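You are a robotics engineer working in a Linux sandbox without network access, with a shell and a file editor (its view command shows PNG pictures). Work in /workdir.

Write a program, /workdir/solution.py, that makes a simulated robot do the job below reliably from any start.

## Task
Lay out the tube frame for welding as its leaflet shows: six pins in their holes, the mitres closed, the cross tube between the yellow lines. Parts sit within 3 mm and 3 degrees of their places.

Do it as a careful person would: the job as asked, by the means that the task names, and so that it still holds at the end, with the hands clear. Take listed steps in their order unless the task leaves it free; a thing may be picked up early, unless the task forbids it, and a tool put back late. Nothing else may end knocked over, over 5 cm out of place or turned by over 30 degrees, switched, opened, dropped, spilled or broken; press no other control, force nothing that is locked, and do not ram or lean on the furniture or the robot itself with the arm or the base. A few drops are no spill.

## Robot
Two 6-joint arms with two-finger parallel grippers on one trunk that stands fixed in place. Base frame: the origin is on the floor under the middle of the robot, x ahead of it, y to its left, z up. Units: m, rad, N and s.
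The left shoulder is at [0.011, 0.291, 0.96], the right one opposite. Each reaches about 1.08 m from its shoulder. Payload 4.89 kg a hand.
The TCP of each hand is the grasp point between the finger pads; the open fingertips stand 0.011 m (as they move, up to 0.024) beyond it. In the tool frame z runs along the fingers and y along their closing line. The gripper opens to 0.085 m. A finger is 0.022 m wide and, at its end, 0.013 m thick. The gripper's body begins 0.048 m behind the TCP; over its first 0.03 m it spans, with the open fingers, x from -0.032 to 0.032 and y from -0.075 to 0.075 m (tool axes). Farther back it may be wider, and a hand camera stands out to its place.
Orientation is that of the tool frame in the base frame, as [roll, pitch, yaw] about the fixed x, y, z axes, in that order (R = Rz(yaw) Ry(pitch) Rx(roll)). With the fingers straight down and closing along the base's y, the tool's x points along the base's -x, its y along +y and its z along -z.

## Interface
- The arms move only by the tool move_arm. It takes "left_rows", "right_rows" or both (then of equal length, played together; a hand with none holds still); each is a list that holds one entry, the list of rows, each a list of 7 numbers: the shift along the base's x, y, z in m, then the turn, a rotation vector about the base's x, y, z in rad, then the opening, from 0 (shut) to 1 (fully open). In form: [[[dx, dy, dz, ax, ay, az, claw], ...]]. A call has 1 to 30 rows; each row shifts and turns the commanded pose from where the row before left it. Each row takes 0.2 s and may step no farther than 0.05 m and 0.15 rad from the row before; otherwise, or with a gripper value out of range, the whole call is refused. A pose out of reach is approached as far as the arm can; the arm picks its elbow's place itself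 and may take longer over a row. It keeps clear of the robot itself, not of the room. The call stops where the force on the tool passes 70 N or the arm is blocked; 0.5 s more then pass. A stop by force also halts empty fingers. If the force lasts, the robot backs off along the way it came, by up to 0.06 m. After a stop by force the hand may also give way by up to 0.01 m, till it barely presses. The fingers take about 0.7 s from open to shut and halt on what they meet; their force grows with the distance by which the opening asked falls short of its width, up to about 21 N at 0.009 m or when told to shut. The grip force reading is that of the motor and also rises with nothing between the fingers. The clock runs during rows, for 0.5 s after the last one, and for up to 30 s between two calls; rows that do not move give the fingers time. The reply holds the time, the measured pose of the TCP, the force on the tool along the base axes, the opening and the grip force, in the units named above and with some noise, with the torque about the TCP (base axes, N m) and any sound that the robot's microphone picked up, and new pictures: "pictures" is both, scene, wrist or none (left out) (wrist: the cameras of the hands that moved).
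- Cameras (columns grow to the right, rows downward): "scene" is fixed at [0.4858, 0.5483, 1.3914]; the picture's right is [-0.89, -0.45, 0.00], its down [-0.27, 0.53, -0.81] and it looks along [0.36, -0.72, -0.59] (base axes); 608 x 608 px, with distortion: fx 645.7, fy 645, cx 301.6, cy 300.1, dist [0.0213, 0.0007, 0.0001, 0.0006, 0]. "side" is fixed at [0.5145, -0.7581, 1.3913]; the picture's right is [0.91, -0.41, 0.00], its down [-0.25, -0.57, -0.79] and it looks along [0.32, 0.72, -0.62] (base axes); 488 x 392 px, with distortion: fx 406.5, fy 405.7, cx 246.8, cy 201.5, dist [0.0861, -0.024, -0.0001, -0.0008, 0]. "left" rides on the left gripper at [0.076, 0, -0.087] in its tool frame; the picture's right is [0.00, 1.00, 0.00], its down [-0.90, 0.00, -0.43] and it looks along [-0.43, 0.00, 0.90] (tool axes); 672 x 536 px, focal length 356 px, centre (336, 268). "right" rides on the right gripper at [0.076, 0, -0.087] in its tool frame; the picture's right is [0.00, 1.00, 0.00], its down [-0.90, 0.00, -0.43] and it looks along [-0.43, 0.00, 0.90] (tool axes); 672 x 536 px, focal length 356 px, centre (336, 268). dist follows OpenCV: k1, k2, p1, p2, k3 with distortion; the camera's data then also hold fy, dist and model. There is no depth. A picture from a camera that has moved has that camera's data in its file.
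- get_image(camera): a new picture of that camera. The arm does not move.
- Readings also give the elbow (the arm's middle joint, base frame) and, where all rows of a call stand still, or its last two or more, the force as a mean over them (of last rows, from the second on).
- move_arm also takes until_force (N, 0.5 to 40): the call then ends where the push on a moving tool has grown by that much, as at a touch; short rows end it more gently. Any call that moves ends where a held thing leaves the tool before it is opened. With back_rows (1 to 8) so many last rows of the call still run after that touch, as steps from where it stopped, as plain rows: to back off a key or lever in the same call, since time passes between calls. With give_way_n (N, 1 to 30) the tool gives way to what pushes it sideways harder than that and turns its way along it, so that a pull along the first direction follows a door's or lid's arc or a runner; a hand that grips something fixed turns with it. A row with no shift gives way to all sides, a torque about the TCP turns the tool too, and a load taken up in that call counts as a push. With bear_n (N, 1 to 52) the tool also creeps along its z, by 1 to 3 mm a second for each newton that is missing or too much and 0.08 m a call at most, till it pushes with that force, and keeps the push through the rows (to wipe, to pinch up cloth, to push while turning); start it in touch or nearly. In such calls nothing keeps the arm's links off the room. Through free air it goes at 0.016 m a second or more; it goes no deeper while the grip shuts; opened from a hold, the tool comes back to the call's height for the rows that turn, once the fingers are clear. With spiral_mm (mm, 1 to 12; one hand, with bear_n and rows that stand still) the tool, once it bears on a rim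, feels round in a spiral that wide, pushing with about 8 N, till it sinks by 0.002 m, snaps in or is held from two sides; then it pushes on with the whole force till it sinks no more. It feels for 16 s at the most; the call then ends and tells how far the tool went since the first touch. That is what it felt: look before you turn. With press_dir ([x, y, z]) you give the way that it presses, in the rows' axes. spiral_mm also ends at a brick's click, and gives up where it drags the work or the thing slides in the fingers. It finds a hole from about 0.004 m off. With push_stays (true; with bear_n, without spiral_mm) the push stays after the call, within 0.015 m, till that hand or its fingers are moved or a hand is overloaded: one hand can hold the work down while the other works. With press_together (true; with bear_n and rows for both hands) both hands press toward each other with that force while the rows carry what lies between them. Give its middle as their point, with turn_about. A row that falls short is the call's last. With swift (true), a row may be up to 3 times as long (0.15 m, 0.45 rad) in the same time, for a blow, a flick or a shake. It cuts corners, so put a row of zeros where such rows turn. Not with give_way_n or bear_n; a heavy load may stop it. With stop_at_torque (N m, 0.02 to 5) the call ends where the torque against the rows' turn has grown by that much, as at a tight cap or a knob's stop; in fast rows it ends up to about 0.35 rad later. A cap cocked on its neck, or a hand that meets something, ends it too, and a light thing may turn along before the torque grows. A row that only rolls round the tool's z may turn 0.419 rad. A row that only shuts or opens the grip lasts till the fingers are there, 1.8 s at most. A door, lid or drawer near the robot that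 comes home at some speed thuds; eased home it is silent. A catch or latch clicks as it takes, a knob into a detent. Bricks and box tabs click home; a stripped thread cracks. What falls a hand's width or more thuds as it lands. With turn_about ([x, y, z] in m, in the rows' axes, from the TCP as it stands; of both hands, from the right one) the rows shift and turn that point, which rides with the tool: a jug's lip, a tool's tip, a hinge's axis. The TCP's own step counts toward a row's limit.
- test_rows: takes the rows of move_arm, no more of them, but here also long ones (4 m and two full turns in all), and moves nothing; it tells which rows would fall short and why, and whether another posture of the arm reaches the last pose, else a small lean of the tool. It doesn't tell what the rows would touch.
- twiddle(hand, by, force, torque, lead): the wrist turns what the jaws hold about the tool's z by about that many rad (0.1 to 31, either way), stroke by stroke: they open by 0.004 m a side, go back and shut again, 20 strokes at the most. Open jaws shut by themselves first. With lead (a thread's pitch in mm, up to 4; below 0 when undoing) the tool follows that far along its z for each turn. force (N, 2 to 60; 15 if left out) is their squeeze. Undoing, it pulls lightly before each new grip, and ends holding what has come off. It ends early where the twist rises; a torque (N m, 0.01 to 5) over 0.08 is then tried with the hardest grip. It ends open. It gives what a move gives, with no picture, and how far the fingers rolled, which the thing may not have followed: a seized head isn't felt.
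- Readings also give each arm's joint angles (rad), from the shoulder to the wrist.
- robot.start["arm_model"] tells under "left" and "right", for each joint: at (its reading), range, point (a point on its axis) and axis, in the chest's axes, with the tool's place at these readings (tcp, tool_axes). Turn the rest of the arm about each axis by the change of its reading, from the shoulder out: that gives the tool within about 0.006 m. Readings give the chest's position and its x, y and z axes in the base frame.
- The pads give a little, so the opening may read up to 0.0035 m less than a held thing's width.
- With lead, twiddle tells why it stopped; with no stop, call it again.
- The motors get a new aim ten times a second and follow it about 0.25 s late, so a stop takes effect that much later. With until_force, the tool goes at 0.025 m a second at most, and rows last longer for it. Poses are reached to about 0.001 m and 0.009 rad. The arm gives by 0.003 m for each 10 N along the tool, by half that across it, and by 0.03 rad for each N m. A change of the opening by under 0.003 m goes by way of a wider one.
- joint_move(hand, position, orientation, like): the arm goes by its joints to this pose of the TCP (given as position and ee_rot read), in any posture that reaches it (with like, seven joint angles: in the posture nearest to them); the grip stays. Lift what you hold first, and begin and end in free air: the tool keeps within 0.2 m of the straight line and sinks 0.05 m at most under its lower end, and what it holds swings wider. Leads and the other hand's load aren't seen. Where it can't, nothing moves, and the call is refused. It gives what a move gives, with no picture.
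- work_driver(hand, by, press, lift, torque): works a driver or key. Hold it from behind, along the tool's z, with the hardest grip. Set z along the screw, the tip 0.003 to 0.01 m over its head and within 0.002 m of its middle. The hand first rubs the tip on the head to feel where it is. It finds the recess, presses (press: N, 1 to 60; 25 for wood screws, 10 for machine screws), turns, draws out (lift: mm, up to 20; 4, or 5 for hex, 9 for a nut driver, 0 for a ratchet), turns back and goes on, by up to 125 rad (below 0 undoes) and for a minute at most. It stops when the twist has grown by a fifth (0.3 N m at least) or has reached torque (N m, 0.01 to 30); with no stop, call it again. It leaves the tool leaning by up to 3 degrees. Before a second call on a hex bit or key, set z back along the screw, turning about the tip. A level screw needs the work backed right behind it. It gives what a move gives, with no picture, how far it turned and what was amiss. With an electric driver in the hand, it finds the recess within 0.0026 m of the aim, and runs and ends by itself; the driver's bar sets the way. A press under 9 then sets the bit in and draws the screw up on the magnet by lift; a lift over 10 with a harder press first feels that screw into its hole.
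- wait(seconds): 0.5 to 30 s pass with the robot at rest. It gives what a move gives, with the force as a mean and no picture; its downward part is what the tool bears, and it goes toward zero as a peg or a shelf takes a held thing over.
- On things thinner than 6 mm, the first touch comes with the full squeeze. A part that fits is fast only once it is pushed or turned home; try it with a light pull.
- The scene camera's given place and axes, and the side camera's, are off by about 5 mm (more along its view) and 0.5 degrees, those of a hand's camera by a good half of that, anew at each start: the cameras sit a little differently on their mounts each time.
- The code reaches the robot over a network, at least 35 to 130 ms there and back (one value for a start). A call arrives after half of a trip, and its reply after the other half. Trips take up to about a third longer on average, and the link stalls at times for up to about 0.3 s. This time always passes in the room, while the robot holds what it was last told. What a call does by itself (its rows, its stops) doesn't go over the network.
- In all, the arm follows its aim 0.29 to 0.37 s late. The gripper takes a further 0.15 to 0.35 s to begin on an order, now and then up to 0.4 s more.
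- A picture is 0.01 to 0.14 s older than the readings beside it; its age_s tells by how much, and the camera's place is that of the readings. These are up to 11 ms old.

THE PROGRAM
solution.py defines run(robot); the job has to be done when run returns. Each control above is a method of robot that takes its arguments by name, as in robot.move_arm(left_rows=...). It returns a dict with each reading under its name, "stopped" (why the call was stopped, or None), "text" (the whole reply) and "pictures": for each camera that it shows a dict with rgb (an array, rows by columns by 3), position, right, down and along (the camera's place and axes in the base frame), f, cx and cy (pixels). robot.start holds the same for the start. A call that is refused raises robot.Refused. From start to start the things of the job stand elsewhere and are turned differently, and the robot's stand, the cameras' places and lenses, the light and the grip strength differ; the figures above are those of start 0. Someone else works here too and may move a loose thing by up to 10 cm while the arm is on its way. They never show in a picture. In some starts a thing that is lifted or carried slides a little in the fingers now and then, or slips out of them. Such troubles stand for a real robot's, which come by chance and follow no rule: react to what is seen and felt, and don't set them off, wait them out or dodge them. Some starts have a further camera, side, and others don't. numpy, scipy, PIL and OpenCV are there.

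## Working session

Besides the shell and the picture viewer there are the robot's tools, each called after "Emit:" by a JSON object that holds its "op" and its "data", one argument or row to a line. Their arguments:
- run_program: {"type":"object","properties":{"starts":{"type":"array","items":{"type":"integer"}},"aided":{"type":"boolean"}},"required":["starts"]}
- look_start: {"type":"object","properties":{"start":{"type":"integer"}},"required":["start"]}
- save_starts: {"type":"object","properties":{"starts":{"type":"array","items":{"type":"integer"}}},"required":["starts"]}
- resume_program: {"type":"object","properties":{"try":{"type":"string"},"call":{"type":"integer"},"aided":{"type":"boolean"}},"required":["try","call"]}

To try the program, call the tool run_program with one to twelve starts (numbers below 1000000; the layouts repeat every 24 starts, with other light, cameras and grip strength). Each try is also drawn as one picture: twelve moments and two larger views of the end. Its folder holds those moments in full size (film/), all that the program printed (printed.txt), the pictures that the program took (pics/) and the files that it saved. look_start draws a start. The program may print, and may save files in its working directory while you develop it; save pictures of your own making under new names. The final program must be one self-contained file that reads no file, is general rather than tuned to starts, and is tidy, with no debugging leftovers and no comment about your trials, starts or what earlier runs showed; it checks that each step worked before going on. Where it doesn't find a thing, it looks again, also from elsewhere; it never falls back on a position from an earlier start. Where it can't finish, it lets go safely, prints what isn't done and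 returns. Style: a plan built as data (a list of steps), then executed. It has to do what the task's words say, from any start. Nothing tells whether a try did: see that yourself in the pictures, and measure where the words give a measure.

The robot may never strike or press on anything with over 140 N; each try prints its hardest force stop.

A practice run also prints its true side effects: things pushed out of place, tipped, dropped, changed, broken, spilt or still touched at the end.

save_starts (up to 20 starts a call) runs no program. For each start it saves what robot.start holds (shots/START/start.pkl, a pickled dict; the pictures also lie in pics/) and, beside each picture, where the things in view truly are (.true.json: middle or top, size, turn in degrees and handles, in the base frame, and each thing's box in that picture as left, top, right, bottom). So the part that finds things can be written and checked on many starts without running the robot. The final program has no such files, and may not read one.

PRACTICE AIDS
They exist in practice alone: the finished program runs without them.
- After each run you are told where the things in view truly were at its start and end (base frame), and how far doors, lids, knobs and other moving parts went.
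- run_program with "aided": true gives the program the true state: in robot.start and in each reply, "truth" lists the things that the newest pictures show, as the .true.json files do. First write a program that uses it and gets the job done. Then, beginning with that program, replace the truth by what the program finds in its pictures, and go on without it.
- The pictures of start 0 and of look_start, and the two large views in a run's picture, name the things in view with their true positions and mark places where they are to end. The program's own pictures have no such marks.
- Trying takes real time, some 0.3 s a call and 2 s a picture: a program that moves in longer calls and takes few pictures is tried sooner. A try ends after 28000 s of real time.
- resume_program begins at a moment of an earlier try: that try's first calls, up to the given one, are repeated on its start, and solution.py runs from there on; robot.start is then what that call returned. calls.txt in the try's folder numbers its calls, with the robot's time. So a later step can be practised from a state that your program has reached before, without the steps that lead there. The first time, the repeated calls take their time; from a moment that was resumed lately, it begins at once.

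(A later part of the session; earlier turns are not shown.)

```bash
cd /workdir && cat dev/build.sh && wc -l src/* && cat src/1_head* src/2_vision*
```

```text
#!/bin/bash
# build.sh [final | "{'pin':0.5}" [RUN CALL]]   (RUN CALL: restore the job's state for resume_program)
cd /workdir; cat src/*.py > solution.py
if [ "$1" != final ]; then sed "s/^_DROP = {}   #DROP/_DROP = ${1:-{\}}/" dev/debug.py >> solution.py; fi
if [ -n "$2" ]; then (cd dev; python3 state.py $2 $3) >> solution.py; fi
python3 -m py_compile solution.py && wc -l solution.py; grep '^_DROP' solution.py; python3 -m pyflakes solution.py 2>/dev/null | head
  265 src/1_head.py
  459 src/2_vision.py
  139 src/3_arm.py
  625 src/4_job.py
 1488 total
"""Lay out the tube frame on the fixture plate with the right hand and its camera."""
import contextlib
import functools
import itertools

import cv2
import numpy as np
from scipy import ndimage
from scipy.optimize import least_squares, minimize
from scipy.spatial.transform import Rotation

# The leaflet's steps, in its order: (kind of part, where it goes).
PLAN = [
    ("pin", "B1"), ("pin", "E1"), ("pin", "F2"), ("pin", "A4"), ("pin", "B5"), ("pin", "E5"),
    ("long", "row 5"), ("long", "row 1"), ("short", "column A"), ("short", "column F"),
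    ("cross", "yellow lines"),
]

# Middle (x, y) and turn of each tube on the plate, whose x runs from row 1 to 5 and whose y from column F to A.
SLOTS = {
    "row 5": (0.0766, 0.0, 90), "row 1": (-0.0766, 0.0, -90),
    "column A": (0.0, 0.1000, 180), "column F": (0.0, -0.1000, 0),
    "yellow lines": (0.0, 0.0, 0),
}

# Sizes of the fixture and the parts.
PITCH, HOLE_RADIUS = 0.05, 0.008
PLATE_SIZE = np.array([0.26, 0.31, 0.042])
BLOCK_SIZE = np.array([0.32, 0.044, 0.026])
PIN_RADIUS, PIN_HEAD, PIN_SHANK, PIN_LENGTH = 0.013, 0.030, 0.022, 0.052
TUBE_SIDE, TUBE_BEVEL = 0.020, 0.0003
TUBE_LENGTH = {"long": 0.221, "short": 0.171, "cross": 0.131}
SIDES, ENDS = (0, 2), (1, 3)  # the numbers of the edges round a tube's face
YELLOW_LINES = [((-0.13, y - 0.003, 0), (0.13, y + 0.003, 0)) for y in (-0.0125, 0.0125)]
HOLES = {column + str(row + 1): np.array([(row - 2) * PITCH, (2.5 - i) * PITCH, 0.0])
         for i, column in enumerate("ABCDEF") for row in range(5)}

# The hand, in the tool frame: its camera, a line of sight above the fingers, and boxes round what is behind them.
JAW_SPAN, JAW_PLAY, FINGER_TIP, FINGER_WIDTH, WRIST_RADIUS = 0.085, 0.012, 0.0235, 0.022, 0.055
FINGER_ROOM = 0.039  # between the middle lines of two parts
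CAMERA = np.array([[0, -0.9024, -0.4309, 0.076], [1, 0, 0, 0], [0, -0.4309, 0.9024, -0.087], [0, 0, 0, 1]])
SIGHT = np.array([-0.36, 0.0, 0.93])
HAND_BOXES = [
    ((-0.038, -0.038, -0.170), (0.038, 0.038, -0.090)),
    ((-0.057, -0.018, -0.125), (-0.030, 0.018, -0.083)),
    ((0.060, -0.013, -0.118), (0.098, 0.013, -0.083)),
]

# Places of the hand from which to look for the plate.
LOOKOUTS = [(0.72, 0.03, 1.0), (0.68, -0.2, 1.05), (0.6, 0.15, 1.05), (0.55, 0.0, 1.1)]

# Views of the plate's holes: the point looked at, the camera's offset from it, and the hand's yaw.
CALIBRATION_VIEWS = [
    ((0.0, 0.0, 0), (-0.10, 0.0, 0.20), 180), ((0.0, -0.04, 0), (0.0, -0.015, 0.21), 90),
    ((0.0, 0.03, 0), (0.0, 0.12, 0.20), 90), ((-0.02, -0.03, 0), (0.0, -0.06, 0.21), 270),
    ((0.03, 0.06, 0), (-0.025, 0.0, 0.21), 355), ((0.0, 0.0, 0), (-0.02, 0.0, 0.32), 355),
    ((-0.06, -0.11, 0), (-0.015, 0.0, 0.21), 355),
]

# Where to search for parts: (x, y) from the plate's middle, and the camera's height.
SEARCH_SPOTS = [
    (0.0, -0.35, 0.42), (0.0, 0.0, 0.30), (0.16, -0.2, 0.30), (0.16, -0.42, 0.30), (-0.08, -0.45, 0.30),
    (-0.10, -0.15, 0.30), (0.2, 0.05, 0.30), (0.0, 0.25, 0.30), (0.0, -0.62, 0.35),
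]
WORK_AREA = ((-0.08, -0.5, 0.0), (0.2, 0.15, 0.0))

# The camera's three offsets from a spot, for each metre of its height.
STANDPOINTS = np.array([(-0.05, 0.35, 1.0), (-0.5, 0.0, 1.0), (-0.05, -0.35, 1.0)])

UP = np.array([0.0, 0.0, 1.0])
DEG = np.pi / 180


class Failed(Exception):
    """Something did not work out, and may be tried again."""


class Lost(Exception):
    """Something is nowhere to be seen."""


# ---------------------------------------------------------------- geometry

def pose(place=(0, 0, 0), turn=(0, 0, 0)):
    """A 4 x 4 pose from a place and a rotation vector or matrix."""
    turn = np.asarray(turn, float)
    out = np.eye(4)
    out[:3, :3] = turn if turn.ndim == 2 else cv2.Rodrigues(turn)[0]
    out[:3, 3] = place
    return out


def inverse(frame):
    return pose(-frame[:3, :3].T @ frame[:3, 3], frame[:3, :3].T)


def apply(frame, points):
    return np.asarray(points) @ frame[:3, :3].T + frame[:3, 3]


def shifted(frame, shift):
    return pose(shift) @ frame


def turned(frame, turn):
    """A pose turned about its own origin by a rotation vector in base axes."""
    return pose(frame[:3, 3], turn) @ pose(turn=frame[:3, :3])


def unit(vector):
    return vector / (np.linalg.norm(vector) + 1e-12)


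def turn_between(start, end):
    """The rotation vector, in base axes, that takes one pose's axes to another's."""
    return Rotation.from_matrix(end[:3, :3] @ start[:3, :3].T).as_rotvec()


def swing_between(start, end):
    """The shortest rotation vector that takes one direction to another."""
    axis = np.cross(start, end)
    return unit(axis) * np.arctan2(np.linalg.norm(axis), np.dot(start, end))


def partway(start, end, share):
    """The pose this share of the way from one to another."""
    return turned(shifted(start, (end - start)[:3, 3] * share), turn_between(start, end) * share)


def heading(vector):
    return np.arctan2(vector[1], vector[0])


def attitude(yaw, lean):
    """Tool axes with the camera on the side `yaw` and the fingers leaning toward that side."""
    side = np.array([np.cos(yaw), np.sin(yaw), 0.0])
    x = side * np.cos(lean) + UP * np.sin(lean)
    z = side * np.sin(lean) - UP * np.cos(lean)
    return np.column_stack([x, np.cross(z, x), z])


def ring(count):
    angles = np.arange(count) * 2 * np.pi / count
    return np.column_stack([np.cos(angles), np.sin(angles), np.zeros(count)])


def level_grid(low, high, level, step):
    xs, ys = np.arange(low[0], high[0], step), np.arange(low[1], high[1], step)
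    return np.stack(np.broadcast_arrays(xs[:, None], ys[None, :], level), -1)


def gripper_boxes(opening):
    """The gripper as boxes (low corner, high corner) in the tool frame."""
    half = opening / 2
    tip = 0.024 - 0.013 * (opening / JAW_SPAN) ** 2.5
    one_side = [
        ((-0.011, half, tip - 0.041), (0.011, half + 0.013, tip)),
        ((-0.014, half + 0.002, tip - 0.058), (0.014, half + 0.033, tip - 0.041)),
        ((-0.003, half + 0.020, tip - 0.041), (0.003, half + 0.037, tip - 0.033)),
        ((-0.020, min(half, 0.010) + 0.3 * max(half - 0.010, 0), -0.070), (0.020, half + 0.016, tip - 0.036)),
        ((-0.015, 0.045, -0.095), (0.015, 0.075, tip - 0.059)),
    ]
    other_side = [((lo[0], -hi[1], lo[2]), (hi[0], -lo[1], hi[2])) for lo, hi in one_side]
    palm = ((-0.018, -0.030, -0.090), (0.018, 0.030, -0.048))
    return np.array(one_side + other_side + [palm])


def box_points(box, counts=(2, 2, 2)):
    axes = [np.linspace(lo, hi, n) for lo, hi, n in zip(box[0], box[1], counts)]
    return np.stack(np.meshgrid(*axes), -1).reshape(-1, 3)


@functools.lru_cache(maxsize=None)
def hand_points(opening):
    """Points all over the hand, its camera and the wrist, in the tool frame."""
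    boxes = np.vstack([gripper_boxes(opening), HAND_BOXES])
    return np.vstack([box_points(box, np.clip(np.ceil((box[1] - box[0]) / 0.008), 3, 8).astype(int)) for box in boxes])


def clearance(points, boxes):
    """How far each point stays from the boxes, which are given as (pose of the middle, half the size)."""
    gaps = np.full(len(points), np.inf)
    for frame, half in boxes:
        outside = np.abs(apply(inverse(frame), points)) - half
        gaps = np.minimum(gaps, np.linalg.norm(outside.clip(0), axis=1) + outside.max(1).clip(None, 0))
    return gaps


class Part:
    """A pin (origin on its top, z up its axis) or a tube (origin in its middle, x along it, long side at -y)."""

    def __init__(self, kind, frame, score=0.0):
        self.kind, self.frame, self.score = kind, frame, score

    def at(self, frame):
        return Part(self.kind, frame, self.score)

    @property
    def place(self):
        return self.frame[:3, 3]

    @property
    def width(self):
        return 2 * PIN_RADIUS if self.kind == "pin" else TUBE_SIDE

    @property
    def level(self):
        """Whether its z points straight up."""
        return self.frame[2, 2] > 0.99999

    @property
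    def roll(self):
        """The quarter turns about a tube's length that bring its z to the face that lies uppermost."""
        return 0 if self.kind == "pin" else round(np.arctan2(-self.frame[2, 1], self.frame[2, 2]) / (90 * DEG))

    @property
    def boxes(self):
        """The boxes round it, each as (pose of its middle, half its size)."""
        if self.kind != "pin":
            return [(self.frame, np.array([TUBE_LENGTH[self.kind], TUBE_SIDE, TUBE_SIDE]) / 2)]
        return [(self.frame @ pose(-UP * (top + length / 2)), np.array([radius, radius, length / 2]))
                for top, length, radius in ((0, PIN_HEAD, PIN_RADIUS), (PIN_HEAD, PIN_SHANK, HOLE_RADIUS))]

    @property
    def corners(self):
        """Points whose hull is the part."""
        if self.kind == "pin":
            rims = ((PIN_RADIUS, 0.001), (PIN_RADIUS, PIN_HEAD), (HOLE_RADIUS, PIN_LENGTH - 0.001))
            return apply(self.frame, np.vstack([ring(16) * radius - UP * depth for radius, depth in rims]))
        points = box_points(np.outer([-1, 1], self.boxes[0][1]))
        if self.kind != "cross":
            points[:, 0] -= np.sign(points[:, 0]) * (points[:, 1] + TUBE_SIDE / 2)
        return apply(self.frame, points)

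    @property
    def bottom(self):
        return self.corners[:, 2].min()

    @property
    def spine(self):
        """Points along its middle line, short of the ends."""
        if self.kind == "pin":
            return apply(self.frame, -np.outer(np.linspace(0.006, PIN_LENGTH - 0.008, 9), UP))
        half = TUBE_LENGTH[self.kind] / 2 - (0.012 if self.kind == "cross" else 0.024)
        return apply(self.frame, np.outer(np.linspace(-half, half, 41), [1, 0, 0]))

    def distance(self, other):
        """How near their middle lines come to each other."""
        return np.linalg.norm(self.spine[:, None] - other.spine, axis=-1).min()

    def covers(self, other):
        """Whether it keeps the other from going straight up."""
        apart = self.spine[:, None] - other.spine
        return ((np.linalg.norm(apart[..., :2], axis=-1) < 0.017) & (apart[..., 2] > -0.008)).any()

    def crowds(self, other):
        """Whether it is in or near the way by which the other, being level, comes straight down."""
        frame, half = other.boxes[0]
        return clearance(self.spine, [(shifted(frame, UP * 0.1), half + UP * 0.1)]).min() < 0.035


def rolled(quarters):
    """Quarter turns about x."""
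    return pose(turn=(quarters * 90 * DEG, 0, 0))

# ---------------------------------------------------------------- vision

class View:
    """A picture from the hand at `tool`. `fix` corrects the camera's place, axes, focal length and centre."""

    def __init__(self, picture, tool, opening, fix):
        self.picture, self.tool, self.opening = picture, tool, opening
        self.rgb = picture["rgb"].astype(np.float32)
        self.correct(fix)
        self.open = np.ones(self.rgb.shape[:2], np.float32)
        for box in gripper_boxes(opening):
            corners = self.pixels(apply(tool, box_points(box)))
            cv2.fillConvexPoly(self.open, cv2.convexHull(corners.round().astype(np.int32)), 0)
        self.open = cv2.erode(self.open, np.ones((5, 5)), borderValue=0)
        self.tone = np.sqrt(self.rgb + 8)
        soft = cv2.GaussianBlur(self.tone, (0, 0), 1.0)
        self.slopes = [cv2.Sobel(soft, -1, dx, 1 - dx, scale=1 / 8) for dx in (1, 0)]

    def brass(self):
        return ndimage.binary_fill_holes(is_brass(cv2.GaussianBlur(self.rgb, (0, 0), 0.7))) * self.open

    def scale(self, point):
        """Pixels to the metre at a point."""
        return self.focal / max((point - self.eye) @ self.frame[:3, 2], 0.05)

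    def correct(self, fix):
        self.frame = self.tool @ CAMERA @ pose(fix[:3], fix[3:6])
        self.eye = self.frame[:3, 3]
        self.focal = self.picture["f"] * (1 + fix[6])
        self.centre = np.array([self.picture["cx"], self.picture["cy"]]) + fix[7:9]
        return self

    def pixels(self, points):
        local = (points - self.eye) @ self.frame[:3, :3]
        return local[..., :2] / np.maximum(local[..., 2:], 1e-3) * self.focal + self.centre

    def points(self, pixels, level):
        """Where the rays of these pixels meet the given height."""
        flat = (np.asarray(pixels, float) - self.centre) / self.focal
        rays = np.concatenate([flat, np.ones_like(flat[..., :1])], -1) @ self.frame[:3, :3].T
        return self.eye + rays * (level - self.eye[2]) / np.minimum(rays[..., 2:], -0.05)

    @staticmethod
    def read(image, pixels, mode=cv2.INTER_LINEAR):
        grid = pixels.reshape(-1, pixels.shape[-2], 2).astype(np.float32)
        return cv2.remap(image, grid, None, mode).reshape(pixels.shape[:-1] + image.shape[2:])

    def colours(self, points):
        return self.read(self.rgb, self.pixels(points), cv2.INTER_CUBIC)

    def sees(self, points):
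        return self.read(self.open, self.pixels(points)) > 0.99

    def across(self, points, tangents):
        """The pixels of edge points, and the edges' unit normals in the picture."""
        pixels = self.pixels(points)
        along = self.pixels(points + 1e-4 * tangents) - pixels
        along /= np.linalg.norm(along, axis=-1, keepdims=True) + 1e-12
        return pixels, along[..., ::-1] * [1, -1]

    def edge_strength(self, points, tangents):
        """From 0 to 1: how clearly an edge runs through each point along its tangent."""
        pixels, normals = self.across(points, tangents)
        gx, gy = (self.read(slope, pixels) for slope in self.slopes)
        step = np.linalg.norm(gx * normals[..., :1] + gy * normals[..., 1:], axis=-1)
        askew = np.linalg.norm(gx * normals[..., 1:] - gy * normals[..., :1], axis=-1)
        step = np.maximum(step - askew, 0)
        return step / (step + 0.25)


def is_brass(rgb):
    red, green, blue = np.moveaxis(rgb, -1, 0)
    return np.minimum(red, green) - blue > 0.2 * np.maximum(red, green) + 5


def is_steel(rgb):
    return (rgb[..., 1] < 1.09 * rgb[..., 0] + 3) & (rgb.max(-1) > 32) & ~is_brass(rgb)


def peak(values):
    """The place of each row's highest value, finer than a whole step, and that value."""
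    rows = np.arange(len(values))
    index = values[:, 1:-1].argmax(1) + 1
    before, top, after = (values[rows, index + k] for k in (-1, 0, 1))
    shift = 0.5 * (before - after) / np.minimum(before - 2 * top + after, -1e-9)
    return index + np.clip(shift, -1, 1), np.where(top >= np.maximum(before, after), top, 0)
< truncated lines 365-458 >
...(view, frame):
    """The pin whose round top is near `frame`, or None."""
    for reach in (0.006, 0.003):
        found = fit_circle(view, frame, PIN_RADIUS - 0.001, reach, -1)
        if found is None:
            return None
        middle, radius, share = found
        frame = pose(middle, frame[:3, :3])
    rim = apply(frame, ring(24)[:, None] * np.array([0.010, 0.0115, 0.0125])[:, None])
    brass = is_brass(view.colours(rim)).any(1).mean()
    fits = share > 0.45 and brass > 0.3 and 0.0105 < radius < 0.0139
    return Part("pin", frame, share) if fits and is_plain(view, frame) else None


def fit_upright_pin(views, frame):
    """The upright pin near `frame` on which the views agree, or None."""
    pins = [pin for pin in (fit_top(view, frame) for view in views) if pin]
    if len(pins) < min(len(views), 2):
        return None
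    places = np.array([pin.place for pin in pins])
    middle = np.median(places, 0)
    agreed = np.linalg.norm(places - middle, axis=1) < 0.002
    return Part("pin", pose(middle), agreed.mean()) if agreed.sum() >= min(len(views), 2) else None


def find_upright_pins(views, level):
    """The upright pins with their tops at this height."""
    pins = []
    for view in views:
        scale = view.focal / (view.eye[2] - level)
        bright = cv2.GaussianBlur(view.rgb[..., 0] * view.brass, (0, 0), 0.007 * scale)
        tops = (bright == ndimage.maximum_filter(bright, int(0.025 * scale))) & (bright > 50)
        guesses = [fit_top(view, pose(view.points([column, row], level))) for row, column in np.argwhere(tops)]
        pins += [fit_upright_pin(views, guess.frame) for guess in guesses if guess]
    return [pin for pin in pins if pin]


def still_stands(views, pin):
    """Whether the views show brass where an upright pin's head should be."""
    points = apply(pin.frame, np.vstack([ring(12) * 0.008 - UP * depth for depth in (0.002, 0.015)]))
    seen = sum(view.sees(points).sum() for view in views)
    return sum(view.read(view.brass, view.pixels(points)).sum() for view in views) > 0.5 * seen


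def fill_hull(canvas, pixels, value):
    cv2.fillConvexPoly(canvas, cv2.convexHull((pixels * 16).astype(np.int32)), value, shift=4)


def pin_outline(size, pixels):
    """A square mask of a pin, from the pixels of its corners."""
    top, shoulder, tip = pixels.reshape(3, -1, 2)
    neck = shoulder.mean(0) + (shoulder - shoulder.mean(0)) * HOLE_RADIUS / PIN_RADIUS
    canvas = np.zeros((size, size), np.uint8)
    for rims in ((top, shoulder), (neck, tip)):
        fill_hull(canvas, np.vstack(rims), 1)
    return canvas


def outline_matcher(views, near, yellows):
    """A function that tells, from 0 to 1, how well a pin's outline matches the brass near a place.

    `yellows` holds the corners of other things of that colour, which are left out of account."""
    size, windows = 160, []
    for view in views:
        zoom = size / (0.1 * view.scale(near))
        corner = view.pixels(near) - size / 2 / zoom
        grid = corner + np.stack(np.meshgrid(np.arange(size), np.arange(size)), -1) / zoom
        free = (view.read(view.open, grid) > 0.5).astype(np.uint8)
        brass = view.read(view.brass, grid)
        brass = cv2.morphologyEx(brass, cv2.MORPH_CLOSE, cv2.getStructuringElement(cv2.MORPH_ELLIPSE, (9, 9)))
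        for corners in yellows:
            fill_hull(free, (view.pixels(corners) - corner) * zoom, 0)
        windows.append((view, corner, zoom, free, brass * free))

    def match(pin):
        both = either = 1e-6
        for view, corner, zoom, free, brass in windows:
            inside = pin_outline(size, (view.pixels(pin.corners) - corner) * zoom) & free
            shared = brass[inside > 0].sum()
            both, either = both + shared, either + inside.sum() + brass.sum() - shared
        return both / either

    return match


def fit_fallen_pin(views, pin, yellows, flat):
    """A pin in any attitude near where it was thought to be, or None. With `flat` its height and tilt are kept."""
    head = pin.boxes[0][0]
    match = outline_matcher(views, head[:3, 3] - 0.005 * head[:3, 2], yellows)
    moves = np.eye(6)[[0, 1, 5]]
    if not flat:
        moves = np.vstack([moves, np.eye(6)[2], np.r_[0, 0, 0, unit(np.cross(UP, head[:3, 2]))]])

    def moved(x):
        change = x @ moves * np.repeat([0.003, 0.15], 3)
        return pin.at(turned(shifted(head, change[:3]), change[3:]) @ pose(UP * PIN_HEAD / 2))

    x = np.zeros(len(moves))
    for size in (1, -0.4):
        simplex = x + size * np.eye(len(x) + 1, len(x), -1)
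        x = minimize(lambda x: -match(moved(x)), x, method="Nelder-Mead",
                     options={"initial_simplex": simplex, "xatol": 0.03, "fatol": 1e-3}).x
    found = Part("pin", moved(x).frame, match(moved(x)))
    return found if found.score > 0.68 else None


def find_fallen_pins(views, spot, bench, yellows):
    """The likely poses of pins, in any attitude, that are within 0.3 m of a spot and show whole in two views."""
    levels = bench + np.arange(0.01, 0.11, 0.005)
    grid = np.stack([level_grid(spot - 0.3, spot + 0.3, level, 0.005) for level in levels])
    brass = np.sort([view.read(cv2.GaussianBlur(view.brass, (0, 0), 0.007 * view.scale(spot)), view.pixels(grid))
                     for view in views], 0)
    brass = 0.8 * brass[-2] + 0.2 * brass[0]
    pins = []
    for place in grid[(brass == ndimage.maximum_filter(brass, 7)) & (brass > 0.5)]:
        if any(np.ptp(corners[:, 2]) > 0 and np.linalg.norm(place - corners.mean(0)) < 0.022 for corners in yellows):
            continue
        match = outline_matcher(views, place, yellows)
        guesses = [Part("pin", pose(place, attitude(yaw * DEG, lean * DEG)) @ pose(UP * 0.021))
                   for lean in (3, 30, 60, 90, 120, 150, 177) for yaw in range(0, 360, 20)]
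        guesses = sorted(guesses, key=match)[-2:]
        guesses += [pin.at(pin.frame @ pose(-UP * PIN_LENGTH, (np.pi, 0, 0))) for pin in guesses]
        pins += filter(None, (fit_fallen_pin(views, guess, yellows, flat=False) for guess in guesses))
    return [pin for pin in pins if sum(view.sees(pin.corners).mean() > 0.9 for view in views) > 1]


# ---- tubes

@functools.lru_cache(maxsize=None)
def tube_outline(kind, roll, spacing):
    """Points round a tube's uppermost face, the same points on the face underneath, their tangents,
    and the number of their edge, all in the tube's frame."""
    half, slant = TUBE_SIDE / 2 - TUBE_BEVEL, 0 if kind == "cross" else 1
    middle = TUBE_LENGTH[kind] / 2 - slant * TUBE_SIDE / 2 - 1.6 * TUBE_BEVEL * np.hypot(1, slant)
    faces = []
    for z in (TUBE_SIDE / 2, -TUBE_SIDE / 2):
        corners = apply(rolled(roll), [(-1, -half, z), (1, -half, z), (1, half, z), (-1, half, z)])
        corners[:, 0] *= middle - slant * corners[:, 1]
        faces.append(corners)
    starts, ways = np.array(faces), np.roll(faces, -1, 1) - faces
    lengths = np.linalg.norm(ways[0], axis=1)
    steps = [np.linspace(0.003, length - 0.003, max(int(length / spacing), 8)) / length for length in lengths]
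    edges = np.concatenate([np.full(len(shares), edge) for edge, shares in enumerate(steps)])
    top, foot = starts[:, edges] + np.concatenate(steps)[:, None] * ways[:, edges]
    return top, foot, (ways[0] / lengths[:, None])[edges], edges


def tube_edges(views, tube, shifts):
    """For each shift of a tube: how clearly each of its four edges shows (nan if hidden),
    and how much of its top looks like plain steel."""
    top, foot, tangents, edges = tube_outline(tube.kind, tube.roll, 0.010)
    middle = (top[edges == 0] + top[edges == 2][::-1][:1]) / 2
    middle[:, 0] = 0.8 * top[edges == 0, 0]
    top, foot, middle = (apply(tube.frame, points) + shifts[:, None] for points in (top, foot, middle))
    tangents = tangents @ tube.frame[:3, :3].T
    outward = np.cross(foot - top, tangents)
    groups = np.eye(4)[edges]
    sums, counts, steel, looked = 0, 0, 0, 1e-6
    for view in views:
        upper, lower = view.edge_strength(top, tangents), view.edge_strength(foot, tangents)
        facing = (outward * (view.eye - top)).sum(-1) > 0
        strength = np.where(facing, 0.65 * np.maximum(upper, lower) + 0.35 * np.minimum(upper, lower), upper)
        seen = view.sees(top)
        sums, counts = sums + (strength * seen) @ groups, counts + seen @ groups
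        colour, seen = view.colours(middle), view.sees(middle)
        plain = is_steel(colour) * (1 - view.edge_strength(middle, tube.frame[:3, 0]) ** 2)
        steel, looked = steel + (plain * seen).sum(1), looked + seen.sum(1)
    needed = np.where([1, 0, 1, 0], groups.sum(0) * (len(views) > 1), 0) + 4
    return np.where(counts >= needed, sums / np.maximum(counts, 1), np.nan), steel / looked


def tube_score(views, tube, shifts=np.zeros((1, 3)), needed=SIDES + ENDS, extra=()):
    """From 0 to 1: how well a tube matches at each shift. Its `extra` edges count only where they are in sight."""
    edges, steel = tube_edges(views, tube, shifts)
    edges = np.where(np.isfinite(edges[:, needed]).all(1, keepdims=True), edges[:, needed + extra], 0)
    return steel * (np.nanmean(edges, 1) + np.nanmin(edges, 1)) / 2


def fit_tube(views, tube, free, reaches=(4, 2.5, 1.5), needed=SIDES, extra=ENDS):
    """Fit the edges of a tube's uppermost face, looking so many pixels aside in each round.

    `free` lists which of the shifts (0 to 2) and turns (3 to 5) in that face's axes may change."""
    points, _, tangents, edges = tube_outline(tube.kind, tube.roll, 0.004)
    frame, free, roll = tube.frame, list(free), rolled(tube.roll)

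    def moved(x):
        change = np.zeros(6)
        change[free] = x
        return frame @ roll @ pose(change[:3], change[3:]) @ roll.T

    for reach in reaches:
        steps, found = np.arange(-reach - 1, reach + 1.01, 0.25), []
        for view in views:
            pixels, normals = view.across(apply(frame, points), tangents @ frame[:3, :3].T)
            profile = view.read(view.rgb, pixels[:, None] + steps[:, None] * normals[:, None], cv2.INTER_CUBIC)
            slope = np.linalg.norm(ndimage.gaussian_filter1d(profile, 2.5, axis=1, order=1), axis=-1)
            index, height = peak(slope * np.exp(-0.5 * (steps / (1.5 * reach)) ** 2))
            good = (height > 0.6) & view.sees(apply(frame, points))
            edge = pixels + (steps[0] + 0.25 * index)[:, None] * normals
            found.append((view, good, edge[good], normals[good]))

        def misses(x):
            there = apply(moved(x), points)
            rows = [((view.pixels(there[good]) - edge) * normals).sum(1) * np.where(edges[good] % 2, 1.5, 1)
                    for view, good, edge, normals in found]
            return np.concatenate(rows + [x * 20])

        frame = moved(least_squares(misses, np.zeros(len(free)), loss="cauchy", f_scale=reach / 3, x_scale=1e-3).x)
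    return Part(tube.kind, frame, tube_score(views, tube.at(frame), needed=needed, extra=extra)[0])


def straight_edges(view):
    """The ends, in pixels, of the long straight edges in a view."""
    detector = cv2.createLineSegmentDetector()
    found = [detector.detect(image.clip(0, 255).astype(np.uint8))[0]
             for image in (view.rgb[..., 0], 128 + 3 * (view.rgb[..., 0] - view.rgb[..., 1]))]
    lines = np.vstack([lines.reshape(-1, 2, 2) for lines in found if lines is not None] or [np.zeros((0, 2, 2))])
    lines = lines[np.linalg.norm(lines[:, 1] - lines[:, 0], axis=1) > 28]
    return [line for line in lines if view.read(view.open, line.mean(0)[None]).min() > 0.99]


def level_lines(views, level):
    """The straight edges of the views, taken to lie at one height."""
    return [view.points(line, level) for view in views for line in straight_edges(view)]


def sloping_lines(views, levels):
    """The straight edges of the views, with their ends at the heights at which the other views show them too."""
    shares, lines = np.linspace(0.05, 0.95, 8)[:, None], []
    for view in views:
        for line in straight_edges(view):
            ends = np.array([view.points(line, level) for level in levels])
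            starts, ways = ends[:, None, None, 0], ends[None, :, None, 1] - ends[:, None, None, 0]
            points = starts + shares * ways
            others = [other for other in views if other is not view]
            strength = sum(other.edge_strength(points, 10 * ways).sum(-1) for other in others)
            strength /= np.maximum(sum(other.sees(points).sum(-1) for other in others), len(shares))
            strength *= np.abs(ways[..., 0, 2]) < 0.6 * np.linalg.norm(ways[..., 0, :], axis=-1)
            tops = np.argwhere((strength == ndimage.maximum_filter(strength, 5)) & (strength > 0.55))
            lines += [(ends[i, 0], ends[j, 1]) for i, j in sorted(tops, key=lambda top: strength[tuple(top)])[-4:]]
    return lines


def strips(views, lines, known):
    """The likeliest poses for a piece of a further tube that has one of these lines as an upper edge."""
    pieces = []
    for start, end in lines:
        along = unit(end - start)
        across = unit(np.cross(UP, along))
        axes = np.column_stack([along, across, np.cross(along, across)])
        for side in (-1, 1):
            piece = Part("cross", pose((start + end) / 2, axes) @ pose(np.array([0, side, -1]) * TUBE_SIDE / 2))
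            middle = apply(piece.frame, np.outer([-1, 0, 1], [0.01, 0, 0]) + UP * TUBE_SIDE / 2)
            if any(is_steel(view.colours(middle)).all() for view in views):
                piece.score = tube_score(views, piece, np.outer([-0.04, 0, 0.04], along), SIDES).max()
                pieces.append(piece)
    best = []
    for piece in sorted(pieces, key=lambda piece: -piece.score):
        ends = apply(piece.frame, [(-0.03, 0, 0), (0.03, 0, 0)])
        repeats = any(np.abs(apply(inverse(other.frame), ends)[:, 1:]).max() < 0.003
                      and np.linalg.norm(other.place - piece.place) < 0.12 for other in best + known)
        if piece.score > 0.45 and not repeats and len(best) < 40:
            best.append(piece)
    return best


def find_tubes(views, pieces, kinds, free):
    """The tubes of these kinds that run through the pieces, with any face uppermost."""
    slides, guesses = np.arange(-0.11, 0.11, 0.0015), []
    for piece, kind in itertools.product(pieces, kinds):
        shifts = np.outer(slides, piece.frame[:3, 0])
        for roll in (0, 2, 1, -1) if kind != "cross" else (0,):
            tube = Part(kind, piece.frame @ (pose(turn=UP * np.pi) if roll == 2 else rolled(-roll)))
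            score = tube_score(views, tube, shifts)
            guesses.append(Part(kind, shifted(tube.frame, shifts[score.argmax()]), score.max()))
    guesses = sorted(guesses, key=lambda tube: -tube.score)[:20]
    tubes = [fit_tube(views, guess, free, needed=SIDES + ENDS, extra=()) for guess in guesses if guess.score > 0.35]
    return [tube for tube in tubes if tube.score > 0.58]
```

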